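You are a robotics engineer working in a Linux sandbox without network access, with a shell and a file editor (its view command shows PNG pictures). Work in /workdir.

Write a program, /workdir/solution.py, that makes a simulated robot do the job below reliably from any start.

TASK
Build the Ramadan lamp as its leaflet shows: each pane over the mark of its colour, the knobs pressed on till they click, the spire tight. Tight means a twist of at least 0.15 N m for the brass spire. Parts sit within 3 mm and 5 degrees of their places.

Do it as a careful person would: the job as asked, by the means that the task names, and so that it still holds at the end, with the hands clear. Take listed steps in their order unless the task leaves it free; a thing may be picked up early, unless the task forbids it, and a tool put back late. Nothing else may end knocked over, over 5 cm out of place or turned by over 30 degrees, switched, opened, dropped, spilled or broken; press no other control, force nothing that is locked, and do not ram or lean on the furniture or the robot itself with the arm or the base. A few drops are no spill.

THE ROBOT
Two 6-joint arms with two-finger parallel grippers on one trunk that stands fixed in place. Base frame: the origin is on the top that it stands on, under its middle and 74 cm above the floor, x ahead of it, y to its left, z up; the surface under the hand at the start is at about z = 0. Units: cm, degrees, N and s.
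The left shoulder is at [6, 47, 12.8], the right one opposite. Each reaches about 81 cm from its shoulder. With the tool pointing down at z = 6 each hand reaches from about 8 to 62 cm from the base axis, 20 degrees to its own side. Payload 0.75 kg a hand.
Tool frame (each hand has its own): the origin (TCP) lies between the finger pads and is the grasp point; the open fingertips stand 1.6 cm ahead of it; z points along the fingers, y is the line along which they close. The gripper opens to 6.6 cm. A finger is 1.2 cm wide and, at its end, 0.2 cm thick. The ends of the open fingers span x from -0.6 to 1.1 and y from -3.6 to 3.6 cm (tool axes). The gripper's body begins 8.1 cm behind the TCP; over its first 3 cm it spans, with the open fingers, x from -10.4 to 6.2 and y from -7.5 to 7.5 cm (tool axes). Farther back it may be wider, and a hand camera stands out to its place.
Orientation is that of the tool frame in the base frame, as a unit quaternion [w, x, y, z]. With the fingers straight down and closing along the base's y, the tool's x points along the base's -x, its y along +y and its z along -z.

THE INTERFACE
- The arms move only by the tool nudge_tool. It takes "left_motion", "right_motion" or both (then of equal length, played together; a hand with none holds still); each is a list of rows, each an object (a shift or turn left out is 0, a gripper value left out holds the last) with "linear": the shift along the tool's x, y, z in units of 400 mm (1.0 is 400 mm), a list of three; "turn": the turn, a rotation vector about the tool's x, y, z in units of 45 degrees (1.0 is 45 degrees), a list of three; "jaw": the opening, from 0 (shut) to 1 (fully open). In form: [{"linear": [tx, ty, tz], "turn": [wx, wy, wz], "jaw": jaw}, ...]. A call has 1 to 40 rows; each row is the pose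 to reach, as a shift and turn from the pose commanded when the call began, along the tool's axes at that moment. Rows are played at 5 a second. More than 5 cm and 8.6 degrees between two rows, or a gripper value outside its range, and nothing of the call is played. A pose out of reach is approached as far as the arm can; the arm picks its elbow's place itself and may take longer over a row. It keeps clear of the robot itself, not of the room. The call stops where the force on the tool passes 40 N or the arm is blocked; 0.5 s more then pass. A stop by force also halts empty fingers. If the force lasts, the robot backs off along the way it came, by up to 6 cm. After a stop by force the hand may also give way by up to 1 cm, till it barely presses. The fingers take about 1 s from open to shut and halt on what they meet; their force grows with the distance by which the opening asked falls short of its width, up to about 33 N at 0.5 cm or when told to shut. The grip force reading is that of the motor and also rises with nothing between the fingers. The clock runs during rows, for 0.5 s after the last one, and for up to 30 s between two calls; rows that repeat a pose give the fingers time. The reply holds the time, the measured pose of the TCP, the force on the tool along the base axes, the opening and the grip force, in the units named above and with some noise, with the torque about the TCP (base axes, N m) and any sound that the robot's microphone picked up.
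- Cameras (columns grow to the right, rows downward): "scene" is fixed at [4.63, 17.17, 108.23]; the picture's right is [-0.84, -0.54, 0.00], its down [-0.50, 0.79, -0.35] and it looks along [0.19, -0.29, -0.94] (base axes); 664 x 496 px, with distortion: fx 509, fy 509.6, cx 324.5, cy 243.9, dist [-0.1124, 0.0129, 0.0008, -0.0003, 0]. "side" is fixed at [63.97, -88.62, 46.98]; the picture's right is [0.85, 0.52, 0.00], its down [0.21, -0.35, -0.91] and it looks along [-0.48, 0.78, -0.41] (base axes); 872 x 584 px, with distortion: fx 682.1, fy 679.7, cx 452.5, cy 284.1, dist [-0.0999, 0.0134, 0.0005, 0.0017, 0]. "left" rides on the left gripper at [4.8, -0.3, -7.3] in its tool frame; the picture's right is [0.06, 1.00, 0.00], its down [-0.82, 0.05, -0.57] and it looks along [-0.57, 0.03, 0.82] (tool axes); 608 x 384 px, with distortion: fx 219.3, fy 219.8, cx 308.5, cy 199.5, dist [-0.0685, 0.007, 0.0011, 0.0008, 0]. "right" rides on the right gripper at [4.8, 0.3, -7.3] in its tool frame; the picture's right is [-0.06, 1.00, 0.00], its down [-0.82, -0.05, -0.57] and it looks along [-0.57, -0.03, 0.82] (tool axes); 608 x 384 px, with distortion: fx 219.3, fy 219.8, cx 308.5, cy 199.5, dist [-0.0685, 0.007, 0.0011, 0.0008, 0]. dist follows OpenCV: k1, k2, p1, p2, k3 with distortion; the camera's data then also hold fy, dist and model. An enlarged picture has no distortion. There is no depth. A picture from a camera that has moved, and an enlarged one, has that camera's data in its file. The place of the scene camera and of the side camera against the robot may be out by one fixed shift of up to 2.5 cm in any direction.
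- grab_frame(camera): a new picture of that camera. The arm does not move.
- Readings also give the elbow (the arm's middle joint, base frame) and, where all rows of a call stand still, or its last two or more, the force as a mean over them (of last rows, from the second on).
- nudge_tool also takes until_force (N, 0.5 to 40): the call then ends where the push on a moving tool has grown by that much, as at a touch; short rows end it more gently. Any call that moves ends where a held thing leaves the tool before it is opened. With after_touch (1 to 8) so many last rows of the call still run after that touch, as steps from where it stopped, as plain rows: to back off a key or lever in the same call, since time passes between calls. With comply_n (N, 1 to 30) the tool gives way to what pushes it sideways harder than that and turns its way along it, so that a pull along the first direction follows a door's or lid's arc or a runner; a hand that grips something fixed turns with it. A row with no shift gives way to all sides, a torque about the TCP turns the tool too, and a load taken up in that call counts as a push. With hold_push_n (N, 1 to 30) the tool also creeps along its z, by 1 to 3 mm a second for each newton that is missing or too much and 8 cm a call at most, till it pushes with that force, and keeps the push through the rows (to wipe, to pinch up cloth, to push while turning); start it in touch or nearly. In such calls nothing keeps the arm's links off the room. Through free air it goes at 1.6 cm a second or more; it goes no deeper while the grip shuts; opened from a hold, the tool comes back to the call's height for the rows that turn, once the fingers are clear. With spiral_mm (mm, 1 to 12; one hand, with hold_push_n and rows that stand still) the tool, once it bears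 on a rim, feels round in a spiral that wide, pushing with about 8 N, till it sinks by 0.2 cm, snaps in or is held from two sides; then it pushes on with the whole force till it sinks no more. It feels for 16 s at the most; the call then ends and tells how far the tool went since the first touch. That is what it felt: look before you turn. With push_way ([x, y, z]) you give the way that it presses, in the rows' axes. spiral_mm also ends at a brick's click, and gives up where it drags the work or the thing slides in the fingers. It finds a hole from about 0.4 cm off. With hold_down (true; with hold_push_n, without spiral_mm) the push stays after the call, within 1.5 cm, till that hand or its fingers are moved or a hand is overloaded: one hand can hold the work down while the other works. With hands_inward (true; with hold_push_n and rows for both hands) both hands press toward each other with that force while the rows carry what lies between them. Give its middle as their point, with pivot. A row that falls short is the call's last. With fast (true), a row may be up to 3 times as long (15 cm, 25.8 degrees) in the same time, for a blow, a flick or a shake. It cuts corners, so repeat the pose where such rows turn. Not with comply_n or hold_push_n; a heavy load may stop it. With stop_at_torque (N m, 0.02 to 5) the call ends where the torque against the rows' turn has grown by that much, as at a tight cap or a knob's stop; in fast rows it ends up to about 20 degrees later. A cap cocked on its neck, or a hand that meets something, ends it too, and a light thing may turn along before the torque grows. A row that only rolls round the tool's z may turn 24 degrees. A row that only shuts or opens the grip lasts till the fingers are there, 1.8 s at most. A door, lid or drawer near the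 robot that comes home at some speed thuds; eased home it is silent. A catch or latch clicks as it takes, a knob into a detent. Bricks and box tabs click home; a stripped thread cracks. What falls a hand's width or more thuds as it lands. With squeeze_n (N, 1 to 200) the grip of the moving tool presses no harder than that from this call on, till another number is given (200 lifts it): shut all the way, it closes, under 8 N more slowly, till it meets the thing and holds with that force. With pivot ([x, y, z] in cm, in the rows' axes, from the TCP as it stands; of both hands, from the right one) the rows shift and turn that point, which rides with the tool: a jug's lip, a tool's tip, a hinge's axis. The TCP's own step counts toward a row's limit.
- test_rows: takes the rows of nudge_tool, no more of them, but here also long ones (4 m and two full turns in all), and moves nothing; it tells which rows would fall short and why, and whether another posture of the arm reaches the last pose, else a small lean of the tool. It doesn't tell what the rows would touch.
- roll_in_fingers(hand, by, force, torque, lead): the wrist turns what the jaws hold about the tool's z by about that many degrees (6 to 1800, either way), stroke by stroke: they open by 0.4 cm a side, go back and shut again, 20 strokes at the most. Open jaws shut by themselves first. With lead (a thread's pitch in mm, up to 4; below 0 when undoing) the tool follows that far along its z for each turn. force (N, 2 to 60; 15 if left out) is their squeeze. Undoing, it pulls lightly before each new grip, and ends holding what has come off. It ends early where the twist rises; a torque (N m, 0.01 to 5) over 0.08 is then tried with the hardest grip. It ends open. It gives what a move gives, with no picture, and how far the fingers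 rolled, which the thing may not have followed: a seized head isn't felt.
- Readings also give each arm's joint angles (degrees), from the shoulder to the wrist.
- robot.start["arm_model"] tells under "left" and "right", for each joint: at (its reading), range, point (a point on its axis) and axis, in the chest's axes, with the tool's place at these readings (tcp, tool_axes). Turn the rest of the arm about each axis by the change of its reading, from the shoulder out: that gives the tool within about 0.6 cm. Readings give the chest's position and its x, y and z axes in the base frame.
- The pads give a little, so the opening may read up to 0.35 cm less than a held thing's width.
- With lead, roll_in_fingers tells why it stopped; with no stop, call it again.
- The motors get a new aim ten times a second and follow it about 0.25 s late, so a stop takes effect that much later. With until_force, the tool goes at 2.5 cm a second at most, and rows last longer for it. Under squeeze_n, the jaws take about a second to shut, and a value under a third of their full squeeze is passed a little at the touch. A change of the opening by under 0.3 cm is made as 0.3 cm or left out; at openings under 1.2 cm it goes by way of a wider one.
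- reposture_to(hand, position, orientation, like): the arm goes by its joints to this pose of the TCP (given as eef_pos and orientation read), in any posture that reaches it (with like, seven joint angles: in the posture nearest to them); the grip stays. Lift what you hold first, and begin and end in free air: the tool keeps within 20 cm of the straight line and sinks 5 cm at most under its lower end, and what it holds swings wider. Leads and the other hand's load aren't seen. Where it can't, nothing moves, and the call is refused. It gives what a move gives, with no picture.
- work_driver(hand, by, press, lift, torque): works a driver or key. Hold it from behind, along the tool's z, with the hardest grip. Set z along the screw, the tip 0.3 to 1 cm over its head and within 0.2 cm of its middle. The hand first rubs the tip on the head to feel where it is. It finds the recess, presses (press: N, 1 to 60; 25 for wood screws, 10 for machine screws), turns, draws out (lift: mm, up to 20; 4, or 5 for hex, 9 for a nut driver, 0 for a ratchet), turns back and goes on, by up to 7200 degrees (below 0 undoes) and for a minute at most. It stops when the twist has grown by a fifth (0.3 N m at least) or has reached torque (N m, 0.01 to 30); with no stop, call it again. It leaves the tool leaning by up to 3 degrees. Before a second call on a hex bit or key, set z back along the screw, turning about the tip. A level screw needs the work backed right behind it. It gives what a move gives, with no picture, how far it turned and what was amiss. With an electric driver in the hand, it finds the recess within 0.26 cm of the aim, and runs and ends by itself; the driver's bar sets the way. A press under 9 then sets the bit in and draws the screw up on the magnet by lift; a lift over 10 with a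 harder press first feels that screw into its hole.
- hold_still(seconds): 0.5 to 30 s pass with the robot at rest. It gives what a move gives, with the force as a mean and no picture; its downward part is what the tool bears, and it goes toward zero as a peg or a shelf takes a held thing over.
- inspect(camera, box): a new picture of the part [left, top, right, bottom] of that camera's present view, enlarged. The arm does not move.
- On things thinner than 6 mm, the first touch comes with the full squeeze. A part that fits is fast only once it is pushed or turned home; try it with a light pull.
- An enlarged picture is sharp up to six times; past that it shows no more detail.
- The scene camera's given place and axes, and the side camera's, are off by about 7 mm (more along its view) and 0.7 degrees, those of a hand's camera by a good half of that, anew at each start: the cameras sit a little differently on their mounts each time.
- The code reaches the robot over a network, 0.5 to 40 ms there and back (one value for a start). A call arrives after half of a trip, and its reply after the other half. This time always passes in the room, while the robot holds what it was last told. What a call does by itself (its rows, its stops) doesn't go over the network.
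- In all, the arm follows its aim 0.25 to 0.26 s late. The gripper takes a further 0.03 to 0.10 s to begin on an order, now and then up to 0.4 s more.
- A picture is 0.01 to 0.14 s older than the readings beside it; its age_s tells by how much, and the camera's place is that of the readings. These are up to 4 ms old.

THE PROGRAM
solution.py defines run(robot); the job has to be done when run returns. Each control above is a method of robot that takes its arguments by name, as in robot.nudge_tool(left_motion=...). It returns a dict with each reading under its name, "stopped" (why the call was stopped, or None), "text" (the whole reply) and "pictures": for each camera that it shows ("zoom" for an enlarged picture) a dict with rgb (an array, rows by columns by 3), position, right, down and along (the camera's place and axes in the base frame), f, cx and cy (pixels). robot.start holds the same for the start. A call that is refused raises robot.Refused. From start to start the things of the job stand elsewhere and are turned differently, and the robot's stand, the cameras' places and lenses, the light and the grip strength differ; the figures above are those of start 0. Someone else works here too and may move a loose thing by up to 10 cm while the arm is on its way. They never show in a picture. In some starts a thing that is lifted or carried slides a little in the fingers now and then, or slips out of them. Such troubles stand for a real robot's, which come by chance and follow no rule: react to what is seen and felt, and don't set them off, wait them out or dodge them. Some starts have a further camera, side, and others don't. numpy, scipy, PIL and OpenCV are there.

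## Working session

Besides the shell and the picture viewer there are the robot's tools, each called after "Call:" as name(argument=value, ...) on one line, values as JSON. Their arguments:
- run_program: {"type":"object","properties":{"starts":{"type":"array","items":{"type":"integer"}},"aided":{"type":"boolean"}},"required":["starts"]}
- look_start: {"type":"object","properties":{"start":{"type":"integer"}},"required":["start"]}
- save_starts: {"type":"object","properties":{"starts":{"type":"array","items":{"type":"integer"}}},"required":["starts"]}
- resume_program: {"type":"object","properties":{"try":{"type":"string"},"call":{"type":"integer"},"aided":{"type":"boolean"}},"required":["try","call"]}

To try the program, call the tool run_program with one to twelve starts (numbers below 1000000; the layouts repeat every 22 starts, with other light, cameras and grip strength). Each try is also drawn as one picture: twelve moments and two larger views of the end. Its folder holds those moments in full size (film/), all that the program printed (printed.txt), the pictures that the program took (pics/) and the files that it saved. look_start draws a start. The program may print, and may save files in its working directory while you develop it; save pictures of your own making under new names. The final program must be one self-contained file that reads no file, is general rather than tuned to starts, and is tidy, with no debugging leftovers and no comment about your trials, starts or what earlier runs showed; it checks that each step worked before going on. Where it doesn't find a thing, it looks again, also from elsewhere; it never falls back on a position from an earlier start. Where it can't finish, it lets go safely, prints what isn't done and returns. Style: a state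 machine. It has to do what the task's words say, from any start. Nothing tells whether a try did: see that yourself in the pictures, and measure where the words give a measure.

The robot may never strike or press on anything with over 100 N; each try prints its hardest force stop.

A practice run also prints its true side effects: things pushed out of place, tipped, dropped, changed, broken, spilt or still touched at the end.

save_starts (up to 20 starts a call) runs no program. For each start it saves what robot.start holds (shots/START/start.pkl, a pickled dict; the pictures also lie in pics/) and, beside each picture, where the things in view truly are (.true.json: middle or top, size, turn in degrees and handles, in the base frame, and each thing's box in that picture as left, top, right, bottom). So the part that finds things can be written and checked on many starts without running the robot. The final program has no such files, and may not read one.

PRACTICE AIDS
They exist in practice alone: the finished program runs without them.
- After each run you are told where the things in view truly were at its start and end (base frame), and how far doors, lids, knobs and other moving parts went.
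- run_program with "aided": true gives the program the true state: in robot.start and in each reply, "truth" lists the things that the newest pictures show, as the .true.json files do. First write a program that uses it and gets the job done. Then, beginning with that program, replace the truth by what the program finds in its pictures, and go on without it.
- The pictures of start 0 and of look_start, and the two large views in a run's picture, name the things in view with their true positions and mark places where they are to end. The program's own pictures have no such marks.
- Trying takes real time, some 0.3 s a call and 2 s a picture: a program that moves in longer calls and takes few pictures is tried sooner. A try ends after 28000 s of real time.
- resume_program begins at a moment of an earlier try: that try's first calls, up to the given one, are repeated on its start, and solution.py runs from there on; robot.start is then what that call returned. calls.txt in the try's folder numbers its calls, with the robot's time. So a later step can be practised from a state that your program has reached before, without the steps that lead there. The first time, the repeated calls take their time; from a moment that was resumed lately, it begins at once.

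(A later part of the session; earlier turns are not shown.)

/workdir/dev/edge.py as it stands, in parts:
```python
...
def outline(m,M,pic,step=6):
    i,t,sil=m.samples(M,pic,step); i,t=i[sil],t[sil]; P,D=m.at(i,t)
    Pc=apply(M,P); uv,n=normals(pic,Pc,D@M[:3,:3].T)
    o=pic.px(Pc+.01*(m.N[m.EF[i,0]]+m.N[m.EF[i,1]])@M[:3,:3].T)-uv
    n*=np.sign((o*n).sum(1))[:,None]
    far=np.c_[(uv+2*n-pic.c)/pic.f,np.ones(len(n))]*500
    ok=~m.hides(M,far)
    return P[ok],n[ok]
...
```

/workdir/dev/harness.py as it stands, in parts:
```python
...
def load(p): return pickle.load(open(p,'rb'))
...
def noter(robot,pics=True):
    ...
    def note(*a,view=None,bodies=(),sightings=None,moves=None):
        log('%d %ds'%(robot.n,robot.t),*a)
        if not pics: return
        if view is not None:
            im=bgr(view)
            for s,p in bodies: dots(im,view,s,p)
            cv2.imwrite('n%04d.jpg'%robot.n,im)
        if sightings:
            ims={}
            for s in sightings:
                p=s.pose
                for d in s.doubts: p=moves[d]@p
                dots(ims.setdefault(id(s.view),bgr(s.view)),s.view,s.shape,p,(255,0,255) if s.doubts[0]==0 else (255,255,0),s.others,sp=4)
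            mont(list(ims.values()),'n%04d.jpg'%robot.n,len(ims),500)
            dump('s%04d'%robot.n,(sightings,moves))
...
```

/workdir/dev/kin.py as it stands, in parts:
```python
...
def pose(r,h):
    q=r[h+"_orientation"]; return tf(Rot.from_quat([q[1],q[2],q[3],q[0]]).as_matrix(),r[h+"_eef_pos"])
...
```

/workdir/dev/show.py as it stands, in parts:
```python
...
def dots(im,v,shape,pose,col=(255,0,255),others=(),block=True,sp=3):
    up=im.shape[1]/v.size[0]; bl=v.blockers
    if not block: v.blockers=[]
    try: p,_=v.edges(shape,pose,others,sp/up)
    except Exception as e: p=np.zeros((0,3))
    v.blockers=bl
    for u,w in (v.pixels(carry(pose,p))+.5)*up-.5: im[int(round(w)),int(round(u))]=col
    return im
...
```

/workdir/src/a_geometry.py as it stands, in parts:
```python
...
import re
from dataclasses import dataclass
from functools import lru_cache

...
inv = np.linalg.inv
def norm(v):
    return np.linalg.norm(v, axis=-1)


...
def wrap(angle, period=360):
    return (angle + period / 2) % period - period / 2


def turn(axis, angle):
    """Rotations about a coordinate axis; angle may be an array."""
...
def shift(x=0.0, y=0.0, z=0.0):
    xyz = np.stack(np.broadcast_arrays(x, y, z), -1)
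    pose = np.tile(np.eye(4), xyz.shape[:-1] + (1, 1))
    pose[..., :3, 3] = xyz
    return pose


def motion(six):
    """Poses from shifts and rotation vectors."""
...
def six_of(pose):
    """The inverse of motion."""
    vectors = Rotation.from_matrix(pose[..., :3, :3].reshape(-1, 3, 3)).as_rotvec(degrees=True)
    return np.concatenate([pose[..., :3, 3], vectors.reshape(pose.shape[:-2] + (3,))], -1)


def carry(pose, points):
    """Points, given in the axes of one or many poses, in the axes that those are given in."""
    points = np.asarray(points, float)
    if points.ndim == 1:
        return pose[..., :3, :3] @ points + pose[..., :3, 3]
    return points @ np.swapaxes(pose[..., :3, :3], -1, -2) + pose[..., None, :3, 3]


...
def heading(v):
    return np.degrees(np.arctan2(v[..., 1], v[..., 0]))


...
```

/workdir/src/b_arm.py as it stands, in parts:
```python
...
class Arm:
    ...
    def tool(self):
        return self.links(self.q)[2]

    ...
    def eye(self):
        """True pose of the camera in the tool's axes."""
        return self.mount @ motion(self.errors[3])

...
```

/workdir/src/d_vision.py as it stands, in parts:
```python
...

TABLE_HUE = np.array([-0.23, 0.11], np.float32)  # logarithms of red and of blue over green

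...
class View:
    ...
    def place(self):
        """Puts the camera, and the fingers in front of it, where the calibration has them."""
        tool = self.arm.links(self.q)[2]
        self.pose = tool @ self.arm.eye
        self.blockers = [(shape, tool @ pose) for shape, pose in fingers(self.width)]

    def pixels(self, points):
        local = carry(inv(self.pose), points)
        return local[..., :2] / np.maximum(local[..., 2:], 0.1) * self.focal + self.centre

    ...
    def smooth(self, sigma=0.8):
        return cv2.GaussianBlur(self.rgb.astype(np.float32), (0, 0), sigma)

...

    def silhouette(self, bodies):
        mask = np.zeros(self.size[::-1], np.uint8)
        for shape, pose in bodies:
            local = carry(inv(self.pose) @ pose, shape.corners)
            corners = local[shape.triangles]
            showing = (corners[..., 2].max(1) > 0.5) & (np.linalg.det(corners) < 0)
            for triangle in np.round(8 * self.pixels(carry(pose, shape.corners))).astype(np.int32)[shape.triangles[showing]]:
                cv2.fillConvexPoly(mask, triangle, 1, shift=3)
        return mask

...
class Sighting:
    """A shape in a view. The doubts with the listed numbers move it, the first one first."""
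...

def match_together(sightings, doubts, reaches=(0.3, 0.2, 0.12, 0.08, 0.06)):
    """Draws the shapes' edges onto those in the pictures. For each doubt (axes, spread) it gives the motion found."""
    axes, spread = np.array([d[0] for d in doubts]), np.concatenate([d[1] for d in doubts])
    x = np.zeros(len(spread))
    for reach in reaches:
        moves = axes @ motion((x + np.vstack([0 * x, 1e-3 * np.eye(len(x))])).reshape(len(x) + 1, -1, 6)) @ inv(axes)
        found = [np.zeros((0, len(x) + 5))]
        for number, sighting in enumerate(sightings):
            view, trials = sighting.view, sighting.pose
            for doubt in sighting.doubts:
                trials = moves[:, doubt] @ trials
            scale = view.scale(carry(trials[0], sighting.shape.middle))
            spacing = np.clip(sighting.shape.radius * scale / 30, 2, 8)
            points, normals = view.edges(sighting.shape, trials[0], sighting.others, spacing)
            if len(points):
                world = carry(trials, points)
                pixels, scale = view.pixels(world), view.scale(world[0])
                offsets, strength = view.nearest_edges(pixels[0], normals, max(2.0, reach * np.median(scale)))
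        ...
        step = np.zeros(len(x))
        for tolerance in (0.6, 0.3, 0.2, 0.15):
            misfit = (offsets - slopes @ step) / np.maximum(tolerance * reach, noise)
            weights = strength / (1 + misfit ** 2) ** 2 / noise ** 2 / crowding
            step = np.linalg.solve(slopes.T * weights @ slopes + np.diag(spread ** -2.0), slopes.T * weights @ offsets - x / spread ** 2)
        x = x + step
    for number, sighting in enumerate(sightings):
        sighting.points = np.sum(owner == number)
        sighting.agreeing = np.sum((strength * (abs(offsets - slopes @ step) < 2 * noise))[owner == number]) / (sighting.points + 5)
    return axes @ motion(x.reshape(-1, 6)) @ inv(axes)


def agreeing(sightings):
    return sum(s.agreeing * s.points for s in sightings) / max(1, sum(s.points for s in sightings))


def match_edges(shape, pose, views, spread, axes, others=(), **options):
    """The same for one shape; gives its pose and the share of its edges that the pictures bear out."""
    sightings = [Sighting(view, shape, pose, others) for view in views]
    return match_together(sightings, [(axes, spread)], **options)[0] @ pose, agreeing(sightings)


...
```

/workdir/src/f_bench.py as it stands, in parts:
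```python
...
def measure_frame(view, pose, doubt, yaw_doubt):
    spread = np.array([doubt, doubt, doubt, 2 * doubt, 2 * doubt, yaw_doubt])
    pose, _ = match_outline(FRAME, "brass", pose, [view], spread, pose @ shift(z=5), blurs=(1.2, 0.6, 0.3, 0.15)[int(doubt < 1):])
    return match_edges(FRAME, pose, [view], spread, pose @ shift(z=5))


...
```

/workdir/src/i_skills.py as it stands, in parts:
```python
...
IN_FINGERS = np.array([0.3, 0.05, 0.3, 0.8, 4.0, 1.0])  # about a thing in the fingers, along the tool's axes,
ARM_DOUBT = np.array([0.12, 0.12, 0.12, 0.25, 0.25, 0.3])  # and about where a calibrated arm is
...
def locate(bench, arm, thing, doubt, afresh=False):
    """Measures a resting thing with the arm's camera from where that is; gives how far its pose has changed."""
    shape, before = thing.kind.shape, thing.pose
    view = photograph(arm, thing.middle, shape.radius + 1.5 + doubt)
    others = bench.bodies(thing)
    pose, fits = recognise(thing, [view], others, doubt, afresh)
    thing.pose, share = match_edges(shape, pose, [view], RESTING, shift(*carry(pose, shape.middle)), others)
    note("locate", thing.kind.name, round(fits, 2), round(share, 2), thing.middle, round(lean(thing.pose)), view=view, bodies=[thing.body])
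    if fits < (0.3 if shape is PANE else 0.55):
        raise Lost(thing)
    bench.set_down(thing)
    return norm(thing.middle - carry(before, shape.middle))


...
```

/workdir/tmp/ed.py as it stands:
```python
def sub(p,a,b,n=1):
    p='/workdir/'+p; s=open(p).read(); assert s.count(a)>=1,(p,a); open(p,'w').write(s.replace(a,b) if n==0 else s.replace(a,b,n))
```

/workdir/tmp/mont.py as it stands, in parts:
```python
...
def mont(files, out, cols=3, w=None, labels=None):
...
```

View /workdir/tmp/a.png

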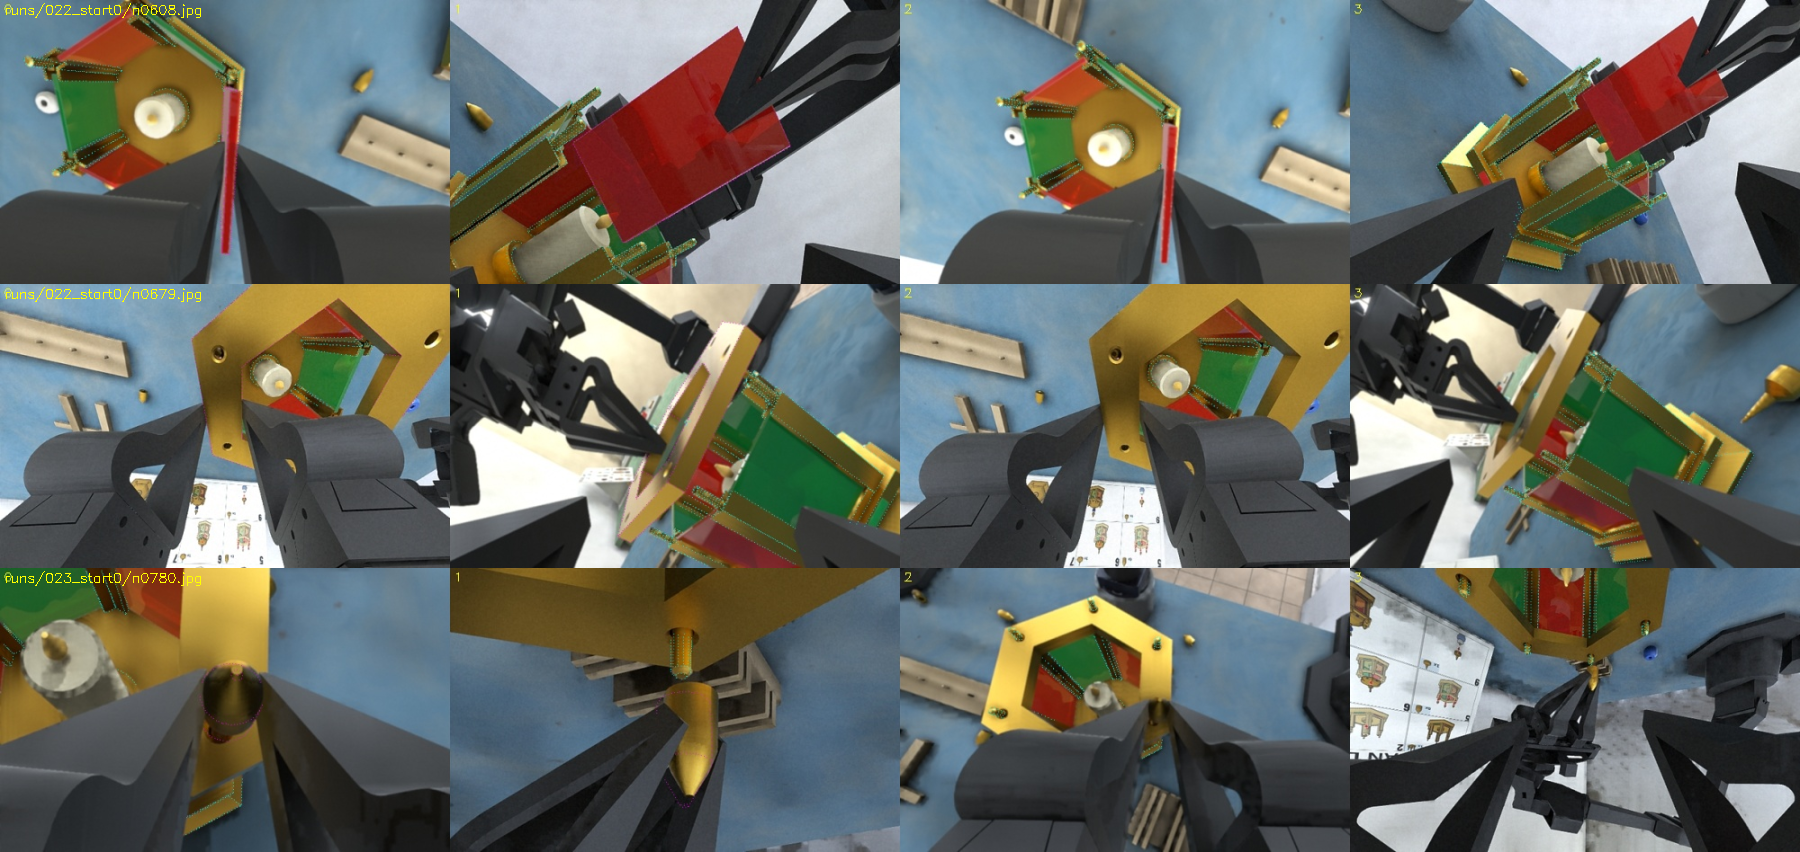

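```bash
cd /workdir; python - <<'E'
import sys; sys.path.insert(0,'/workdir/tmp')
from ed import sub
sub('src/d_vision.py','''    def silhouette(self, bodies):''','''    @lru_cache(4)
    def edge_distances(self):
        """For each of eight directions, how many pixels away the nearest edge with such a normal is."""
        gx, gy = (cv2.Sobel(self.smooth(1.2), -1, *order) for order in ((1, 0), (0, 1)))
        edges = cv2.Canny(gx.astype(np.int16), gy.astype(np.int16), 8, 18, L2gradient=True) > 0
        angle = np.degrees(np.arctan2(2 * np.sum(gx * gy, -1), np.sum(gx ** 2 - gy ** 2, -1))) / 2
        return np.array([cv2.distanceTransform((~edges | (abs(wrap(angle - 22.5 * k, 180)) > 17)).astype(np.uint8), cv2.DIST_L2, 3)
                         for k in range(8)])

    def silhouette(self, bodies):''')
sub('src/d_vision.py','''def agreeing(sightings):''','''def likely_moves(sightings, axes, limits, count=4):
    """Different motions, within limits along the axes, that bring the shapes' edges near like edges in the pictures."""
    chance, outlines = np.random.default_rng(0), []
    for sighting in sightings:
        view, shape = sighting.view, sighting.shape
        scale = view.scale(carry(sighting.pose, shape.middle))
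        points, normals = view.edges(shape, sighting.pose, sighting.others, np.clip(shape.radius * scale / 15, 2, 16))
        some = chance.permutation(len(points))[:120]
        outlines.append((view, scale, carry(sighting.pose, points[some]), np.round(heading(normals[some]) / 22.5).astype(int) % 8))
    points = np.vstack([carry(inv(axes), outline[2]) for outline in outlines] + [UP])[None]
    levers = np.r_[1, 1, 1, np.radians(norm(np.cross(np.eye(3)[:, None], points)).max(1))]
    steps = chance.uniform(-1, 1, (5000, 6)) * limits * np.linspace(0, 1, 5000)[:, None] ** 0.2
    grain = np.prod(2 * (limits * levers)[limits > 0]) ** (1 / np.sum(limits > 0)) / len(steps) ** (1 / np.sum(limits > 0))
    for reach in np.geomspace(max(1.3 * grain, 0.12), 0.06, 4):
        moves, score = axes @ motion(steps) @ inv(axes), np.zeros(len(steps))
        for view, scale, world, direction in outlines:
            column, row = np.moveaxis(np.clip(np.round(view.pixels(carry(moves, world))), 0, view.size - 1).astype(int), -1, 0)
            score += np.exp(-(view.edge_distances()[direction, row, column] / max(reach * scale, 1.3)) ** 2).sum(1)
        ranked, best = steps[np.argsort(-score)], []
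        while len(ranked) and len(best) < 20:
            best.append(ranked[0])
            ranked = ranked[norm((ranked - ranked[0]) * levers) > max(1.5 * reach, 0.25)]
        nudges = chance.normal(size=(60, 1, 6)) * np.linspace(0, 0.8 * reach, 60)[:, None, None] * (limits > 0) / np.maximum(levers, 0.01)
        steps = (best + nudges).reshape(-1, 6)
    return axes @ motion(best[:count]) @ inv(axes)


def agreeing(sightings):''')
E
cd tmp; cat > k2.py <<'E'
from p1 import *
from i_skills import *
for f in sys.argv[1:]:
    S,moves=load(f); n=len(S)//3; part,base=S[:n],S[n:]
    for s in S: s.view.place()
    arm=S[0].view.arm; axes=arm.tool@shift(*PAD-(0,0,.6)); focus=carry(part[0].pose,(0,0,0))
    D=[(axes,IN_FINGERS),(shift(*focus),ARM_DOUBT*1.5),(shift(*focus),ARM_DOUBT)]
    def run(dp):
        T=[copy.copy(s) for s in part]
        for s in T: s.pose=axes@motion(dp)@inv(axes)@s.pose
        R=[]
        for mv in [np.eye(4),*likely_moves(T,axes,np.array([1.5,0,1.5,0,30,0]))]:
            U=[copy.copy(s) for s in T]
            for s in U: s.pose=mv@s.pose
            m=match_together(U,D,(0.15,0.1,0.08,0.06))
            R.append((agreeing(U),norm(carry(m[0]@U[0].pose,(0,0,0))-carry(moves[0]@part[0].pose,(0,0,0)))))
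        k=np.argmax([r[0] for r in R]); return '#%d %.2f e%.2f'%(k,*R[k])
    t0=time.time()
    print(f[-20:],*[run(np.array(d,float))+' |' for d in ([0]*6,[.4,0,0,0,0,0],[.8,0,0,0,0,0],[0,0,.5,0,0,0],[0,0,-1,0,0,0],[0,0,0,0,8,0],[.3,0,.5,0,20,0],[4,0,0,0,0,0])],'%.1fs'%((time.time()-t0)/8))
E
python k2.py ../runs/021_start0/s0178.pkl ../runs/022_start0/s0393.pkl ../runs/022_start0/s0608.pkl ../runs/022_start0/s0679.pkl ../runs/023_start0/s0780.pkl
```

```text
021_start0/s0178.pkl #2 0.85 e0.02 | #1 0.85 e0.02 | #2 0.86 e0.02 | #3 0.86 e0.02 | #2 0.85 e0.02 | #1 0.85 e0.02 | #3 0.85 e0.02 | #4 0.35 e2.64 | 0.3s
022_start0/s0393.pkl #4 0.83 e0.16 | #1 0.82 e0.13 | #3 0.83 e0.13 | #1 0.83 e0.12 | #1 0.82 e0.13 | #2 0.83 e0.12 | #1 0.84 e0.11 | #1 0.49 e2.38 | 0.3s
022_start0/s0608.pkl #1 0.77 e0.67 | #4 0.77 e0.71 | #1 0.78 e0.64 | #1 0.88 e0.02 | #3 0.85 e0.01 | #1 0.78 e0.64 | #4 0.84 e0.02 | #1 0.40 e1.33 | 0.3s
022_start0/s0679.pkl #1 0.96 e0.00 | #3 0.96 e0.00 | #1 0.96 e0.00 | #1 0.96 e0.00 | #1 0.96 e0.00 | #4 0.96 e0.00 | #1 0.96 e0.00 | #2 0.58 e2.87 | 0.3s
023_start0/s0780.pkl #1 0.80 e0.34 | #1 0.80 e0.34 | #1 0.79 e0.34 | #1 0.80 e0.34 | #1 0.80 e0.34 | #1 0.80 e0.34 | #1 0.79 e0.34 | #2 0.65 e5.19 | 0.3s
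```

```bash
cd /workdir/tmp; cat > k3.py <<'E'
from p1 import *
from i_skills import *
S,moves=load(sys.argv[1]); n=len(S)//3; part,base=S[:n],S[n:]
for s in S: s.view.place()
arm=S[0].view.arm; axes=arm.tool@shift(*PAD-(0,0,.6)); focus=carry(part[0].pose,(0,0,0))
D=[(axes,IN_FINGERS),(shift(*focus),ARM_DOUBT*1.5),(shift(*focus),ARM_DOUBT)]
ims=[]
for mv in [np.eye(4),*likely_moves(part,axes,np.array([1.5,0,1.5,0,30,0]),8)]:
    U=[copy.copy(s) for s in part]
    for s in U: s.pose=mv@s.pose
    m=match_together(U,D,(0.15,0.1,0.08,0.06))
    print(six_of(inv(axes)@mv@axes),six_of(inv(axes)@m[0]@mv@axes),[(round(float(s.agreeing),2),int(s.points)) for s in U])
    if len(ims)<2: s=U[1]; ims.append(dots(bgr(s.view,1.5,1.5),s.view,s.shape,m[2]@m[0]@s.pose,(0,255,255),s.others,sp=5))
for s in part: ims.append(cv2.cvtColor(((s.view.edge_distances().min(0)<.5)*255).astype(np.uint8),cv2.COLOR_GRAY2BGR))
mont(ims,'/workdir/tmp/a.png',2,800)
E
python k3.py ../runs/022_start0/s0608.pkl
```

```text
[ 0.  0.  0. -0.  0.  0.] [-0.03 -0.05  0.04  0.23 -0.28 -0.74] [(0.71, 126), (0.72, 204)]
[-0.25  0.    0.57 -0.   -0.73  0.  ] [-0.28 -0.02  0.61  0.33 -0.55 -0.68] [(0.89, 123), (0.71, 226)]
[-0.33 -0.    0.9  -0.   -0.32  0.  ] [-0.34 -0.01  0.95  0.38 -0.6  -0.58] [(0.87, 104), (0.66, 223)]
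[-0.21 -0.    0.29 -0.   -0.3   0.  ] [-0.27 -0.03  0.34  0.29 -0.27 -0.71] [(0.82, 125), (0.69, 223)]
[-0.4   0.    1.25 -0.   -0.19  0.  ] [-0.39  0.01  1.25  0.45 -0.63 -0.53] [(0.88, 104), (0.66, 218)]
[-0.1   0.   -0.16 -0.   -0.63  0.  ] [-0.15 -0.05 -0.07  0.22 -0.47 -0.73] [(0.76, 126), (0.9, 204)]
[-0.35  0.    0.61 -0.    0.92  0.  ] [-0.35 -0.02  0.71  0.34  0.01 -0.65] [(0.87, 107), (0.68, 226)]
[-0.46  0.    1.62 -0.   -0.9   0.  ] [-0.47  0.02  1.54  0.52 -0.56 -0.61] [(0.86, 101), (0.63, 216)]
[-0.29  0.    0.8  -0.   -1.98  0.  ] [-0.33 -0.01  0.91  0.36 -0.62 -0.57] [(0.88, 105), (0.68, 227)]
```

View /workdir/tmp/a.png

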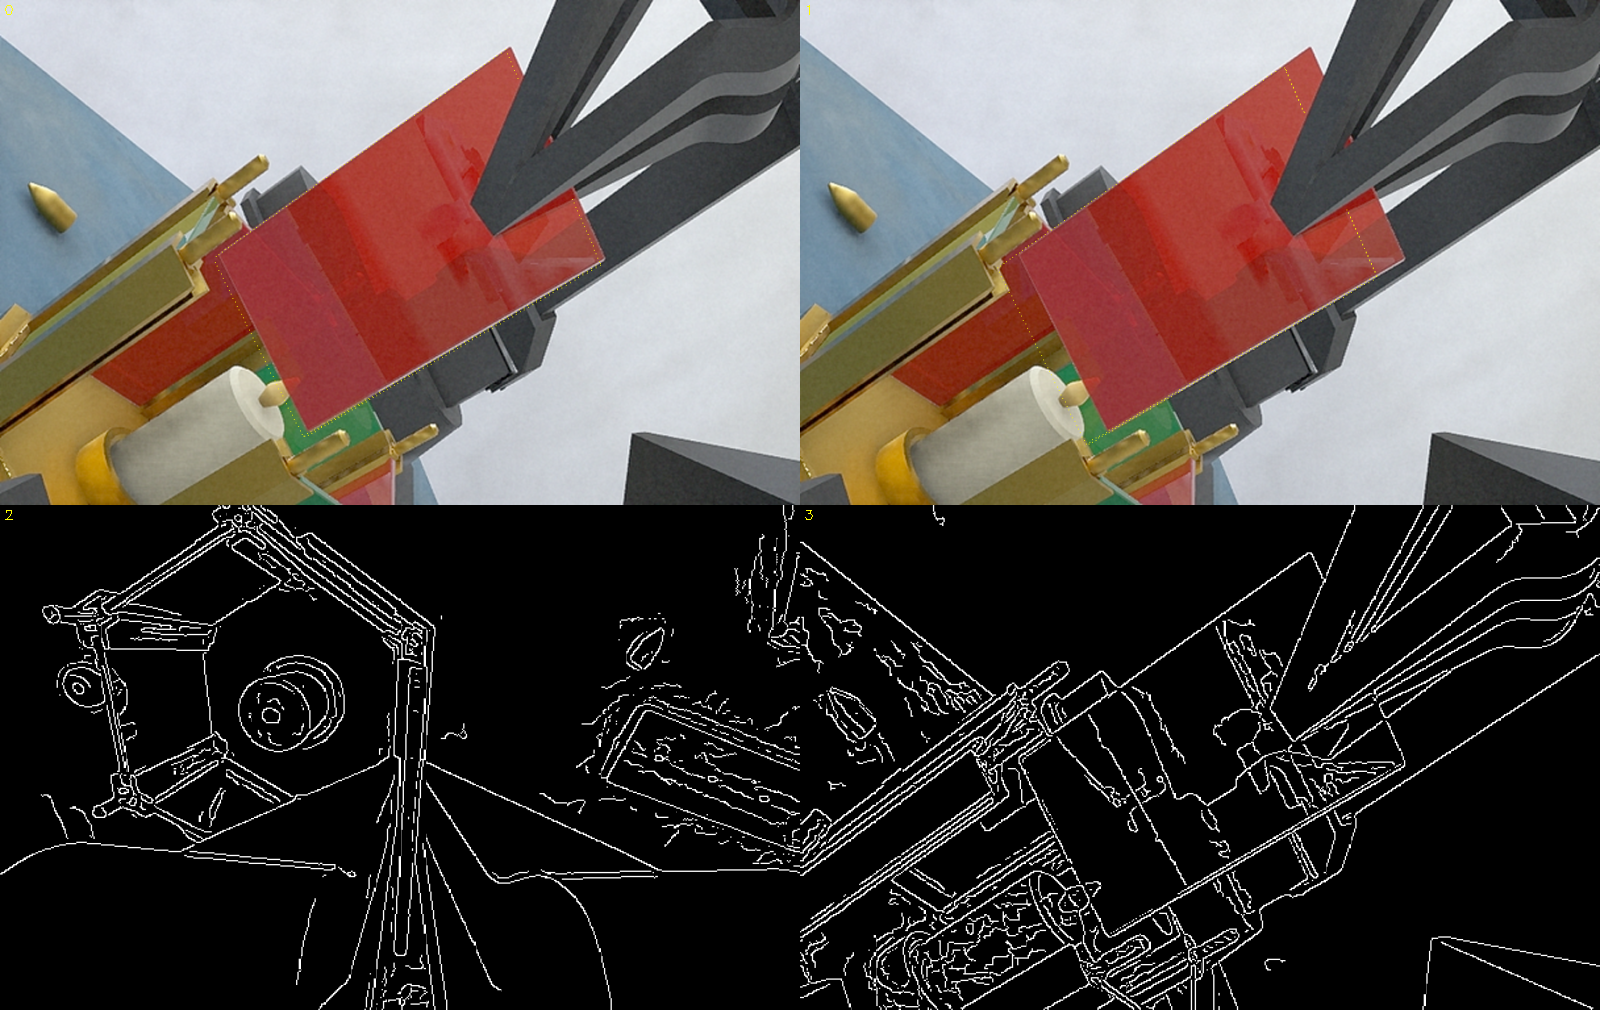

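```bash
cd /workdir; python - <<'E'
import sys; sys.path.insert(0,'/workdir/tmp')
from ed import sub
sub('src/a_geometry.py','from dataclasses import dataclass\n','from dataclasses import dataclass, replace\n')
sub('src/d_vision.py','''def match_together(sightings, doubts, reaches=(0.3, 0.2, 0.12, 0.08, 0.06)):
    """Draws the shapes' edges onto those in the pictures. For each doubt (axes, spread) it gives the motion found."""''',
'''def match_together(sightings, doubts, reaches=(0.3, 0.2, 0.12, 0.08, 0.06)):
    """Draws the shapes' edges onto those in the pictures; each doubt is a pair of axes and a spread along them."""''')
sub('src/d_vision.py','''    for number, sighting in enumerate(sightings):
        sighting.points = np.sum(owner == number)
''','''    moves = axes @ motion(x.reshape(-1, 6)) @ inv(axes)
    for number, sighting in enumerate(sightings):
        for doubt in sighting.doubts:
            sighting.pose = moves[doubt] @ sighting.pose
        sighting.points = np.sum(owner == number)
''')
sub('src/d_vision.py','''/ (sighting.points + 5)
    return axes @ motion(x.reshape(-1, 6)) @ inv(axes)
''','''/ (sighting.points + 5)
''')
sub('src/d_vision.py','def likely_moves(sightings, axes, limits, count=4):','def likely_moves(sightings, axes, limits, count):')
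sub('src/d_vision.py','''def match_edges(shape, pose, views, spread, axes, others=(), **options):
    """The same for one shape; gives its pose and the share of its edges that the pictures bear out."""
    sightings = [Sighting(view, shape, pose, others) for view in views]
    return match_together(sightings, [(axes, spread)], **options)[0] @ pose, agreeing(sightings)
''','''def search_edges(sightings, axes, spread, limits, count=8):
    """Gives the sightings of one shape the pose, within wide limits, at which most of its edges are borne out."""
    trials = []
    for move in [np.eye(4), *likely_moves(sightings, axes, np.array(limits, float), count)]:
        moved = [replace(sighting, pose=move @ sighting.pose, doubts=(0,)) for sighting in sightings]
        match_together(moved, [(move @ axes, spread)], FINE)
        corners = sightings[0].shape.corners
        trials.append((agreeing(moved) - 0.03 * norm(carry(moved[0].pose, corners) - carry(sightings[0].pose, corners)).mean(), moved))
    for sighting, best in zip(sightings, max(trials, key=lambda trial: trial[0])[1]):
        sighting.pose, sighting.agreeing, sighting.points = best.pose, best.agreeing, best.points


def match_edges(shape, pose, view, spread, axes, others=()):
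    """Draws one shape onto one picture; gives its pose and the share of its edges that are borne out."""
    sighting = Sighting(view, shape, pose, others)
    match_together([sighting], [(axes, spread)])
    return sighting.pose, sighting.agreeing
''')
sub('src/d_vision.py','''TABLE_HUE =''','''FINE = (0.12, 0.08, 0.06)  # how far edges are looked for, round by round, once a shape is nearly in place
TABLE_HUE =''')
sub('src/f_bench.py','match_edges(FRAME, pose, [view],','match_edges(FRAME, pose, view,')
sub('src/i_skills.py','match_edges(shape, pose, [view],','match_edges(shape, pose, view,')
sub('dev/harness.py','''                p=s.pose
                for d in s.doubts: p=moves[d]@p
''','''                p=s.pose
''')
E
cd tmp; cat > k2.py <<'E'
from p1 import *
from i_skills import *
for f in sys.argv[1:]:
    S,moves=load(f); n=len(S)//3; part,base=S[:n],S[n:]
    for s in S: s.view.place()
    arm=S[0].view.arm; axes=arm.tool@shift(*PAD-(0,0,.6)); focus=carry(part[0].pose,(0,0,0))
    D=[(axes,IN_FINGERS),(shift(*focus),ARM_DOUBT*1.5),(shift(*focus),ARM_DOUBT)]; ref=[]
    def run(dp,db=(0,0,0)):
        T=[copy.copy(s) for s in S]
        for s in T[:n]: s.pose=axes@motion(dp)@inv(axes)@s.pose
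        for s in T[n:]: s.pose=shift(*db[:2])@s.pose@turn(Z,db[2])
        match_together(T,D)
        if agreeing(T[n:])<.65:
            search_edges(T[n:],T[n].pose,ARM_DOUBT,[1.5,1.5,0,0,0,12],3); match_together(T,D)
        search_edges(T[:n],axes,IN_FINGERS,[1.5,0,1.5,0,30,0])
        match_together(T,D,FINE)
        rel=(inv(T[n].pose)@T[0].pose)[:3,3]; ref.append(rel)
        return '%.2f/%.2f e%.2f'%(agreeing(T[:n]),agreeing(T[n:]),norm(rel-ref[0]))
    t0=time.time()
    print(f[-20:],*[run(np.array(d,float))+' |' for d in ([0]*6,[.4,0,0,0,0,0],[.8,0,0,0,0,0],[0,0,.5,0,0,0],[0,0,-1,0,0,0],[0,0,0,0,8,0],[.3,0,.5,0,20,0])],'%.1fs'%((time.time()-t0)/7))
    print('      ',*[run(np.zeros(6),d)+' |' for d in ([.2,.2,0],[.5,0,3],[-.8,.8,-6],[4,0,10])])
E
python k2.py ../runs/021_start0/s0178.pkl ../runs/022_start0/s0393.pkl ../runs/022_start0/s0608.pkl ../runs/022_start0/s0679.pkl ../runs/023_start0/s0780.pkl
```

```text
021_start0/s0178.pkl 0.86/0.82 e0.00 | 0.85/0.82 e0.00 | 0.74/0.82 e0.19 | 0.85/0.82 e0.00 | 0.85/0.82 e0.00 | 0.85/0.82 e0.00 | 0.75/0.82 e0.14 | 0.9s
       0.78/0.65 e0.37 | 0.70/0.64 e0.15 | 0.86/0.82 e0.01 | 0.77/0.31 e3.92 |
022_start0/s0393.pkl 0.81/0.83 e0.00 | 0.85/0.82 e0.03 | 0.85/0.82 e0.01 | 0.86/0.83 e0.01 | 0.83/0.83 e0.01 | 0.85/0.83 e0.03 | 0.85/0.83 e0.04 | 0.7s
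       0.85/0.83 e0.02 | 0.84/0.82 e0.02 | 0.85/0.82 e0.02 | 0.85/0.31 e0.37 |
022_start0/s0608.pkl 0.85/0.84 e0.00 | 0.88/0.84 e0.04 | 0.88/0.83 e0.04 | 0.89/0.84 e0.04 | 0.89/0.83 e0.05 | 0.89/0.84 e0.04 | 0.87/0.84 e0.02 | 0.8s
       0.87/0.84 e0.04 | 0.84/0.84 e0.00 | 0.88/0.84 e0.04 | 0.89/0.34 e4.06 |
022_start0/s0679.pkl 0.96/0.81 e0.00 | 0.96/0.81 e0.01 | 0.96/0.81 e0.00 | 0.96/0.81 e0.00 | 0.96/0.81 e0.01 | 0.96/0.81 e0.01 | 0.96/0.81 e0.01 | 0.8s
       0.96/0.81 e0.00 | 0.96/0.81 e0.00 | 0.96/0.80 e0.00 | 0.96/0.29 e3.96 |
023_start0/s0780.pkl 0.75/0.73 e0.00 | 0.67/0.72 e0.01 | 0.75/0.73 e0.01 | 0.78/0.72 e0.02 | 0.54/0.72 e0.29 | 0.75/0.73 e0.01 | 0.54/0.72 e0.53 | 0.7s
       0.80/0.72 e0.14 | 0.76/0.73 e0.00 | 0.75/0.74 e0.01 | 0.79/0.33 e2.54 |
```

```bash
cd /workdir/tmp; cat > k2.py <<'E'
from p1 import *
from i_skills import *
IN_FINGERS = np.array([0.3, 0.08, 0.3, 0.8, 4.0, 1.0])
for f in sys.argv[1:]:
    S,moves=load(f); n=len(S)//3; part,base=S[:n],S[n:]
    for s in S: s.view.place()
    arm=S[0].view.arm; axes=arm.tool@shift(*PAD-(0,0,.6)); focus=carry(part[0].pose,(0,0,0))
    D=[(axes,IN_FINGERS),(shift(*focus),ARM_DOUBT*1.5),(shift(*focus),ARM_DOUBT)]; ref=[]
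    def run(dp,db=(0,0,0)):
        T=[copy.copy(s) for s in S]
        for s in T[:n]: s.pose=axes@motion(dp)@inv(axes)@s.pose
        for s in T[n:]: s.pose=shift(*db[:2])@s.pose@turn(Z,db[2])
        search_edges(T[n:],T[n].pose,ARM_DOUBT*1.5,[1.5,1.5,0,0,0,12],2); match_together(T[n:],D,(0.2,*FINE))
        T[1].pose=T[-1].pose@inv(T[n].pose)@T[1].pose
        search_edges(T[:n],axes,IN_FINGERS,[1.5,0.2,1.5,0,30,0])
        match_together(T,D,FINE)
        rel=(inv(T[n].pose)@T[0].pose)[:3,3]; ref.append(rel)
        return '%.2f/%.2f e%.2f'%(agreeing(T[:n]),agreeing(T[n:]),norm(rel-ref[0]))
    t0=time.time()
    print(f[-20:],*[run(np.array(d,float))+' |' for d in ([0]*6,[.4,0,0,0,0,0],[.8,0,0,0,0,0],[0,0,.5,0,0,0],[0,0,-1,0,0,0],[0,0,0,0,8,0],[.3,0,.5,0,20,0])],'%.1fs'%((time.time()-t0)/7))
    print('      ',*[run(np.zeros(6),d)+' |' for d in ([.2,.2,0],[.5,0,3],[-.8,.8,-6],[4,0,10])])
E
python k2.py ../runs/021_start0/s0178.pkl ../runs/022_start0/s0393.pkl ../runs/022_start0/s0608.pkl ../runs/022_start0/s0679.pkl ../runs/023_start0/s0780.pkl
```

```text
021_start0/s0178.pkl 0.85/0.82 e0.00 | 0.85/0.82 e0.00 | 0.86/0.82 e0.00 | 0.86/0.82 e0.00 | 0.85/0.82 e0.00 | 0.86/0.82 e0.00 | 0.86/0.82 e0.01 | 1.9s
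       0.86/0.82 e0.00 | 0.86/0.82 e0.00 | 0.85/0.82 e0.00 | 0.72/0.35 e4.73 |
022_start0/s0393.pkl 0.85/0.83 e0.00 | 0.85/0.82 e0.00 | 0.84/0.82 e0.00 | 0.84/0.83 e0.00 | 0.85/0.82 e0.00 | 0.85/0.82 e0.00 | 0.85/0.82 e0.02 | 1.5s
       0.85/0.82 e0.01 | 0.85/0.82 e0.00 | 0.86/0.82 e0.00 | 0.85/0.32 e4.46 |
022_start0/s0608.pkl 0.88/0.84 e0.00 | 0.88/0.83 e0.00 | 0.89/0.83 e0.00 | 0.89/0.84 e0.05 | 0.85/0.84 e0.04 | 0.86/0.84 e0.06 | 0.87/0.84 e0.07 | 1.5s
       0.88/0.84 e0.00 | 0.88/0.84 e0.00 | 0.88/0.84 e0.00 | 0.89/0.31 e4.50 |
022_start0/s0679.pkl 0.96/0.81 e0.00 | 0.96/0.81 e0.00 | 0.96/0.81 e0.00 | 0.96/0.81 e0.00 | 0.96/0.81 e0.00 | 0.96/0.81 e0.00 | 0.96/0.81 e0.01 | 1.4s
       0.96/0.82 e0.00 | 0.96/0.81 e0.00 | 0.96/0.81 e0.00 | 0.96/0.29 e3.96 |
023_start0/s0780.pkl 0.75/0.73 e0.00 | 0.75/0.74 e0.00 | 0.76/0.74 e0.00 | 0.75/0.73 e0.01 | 0.75/0.73 e0.01 | 0.76/0.73 e0.02 | 0.76/0.74 e0.03 | 1.0s
       0.74/0.73 e0.01 | 0.75/0.72 e0.04 | 0.75/0.75 e0.01 | 0.76/0.32 e2.09 |
```

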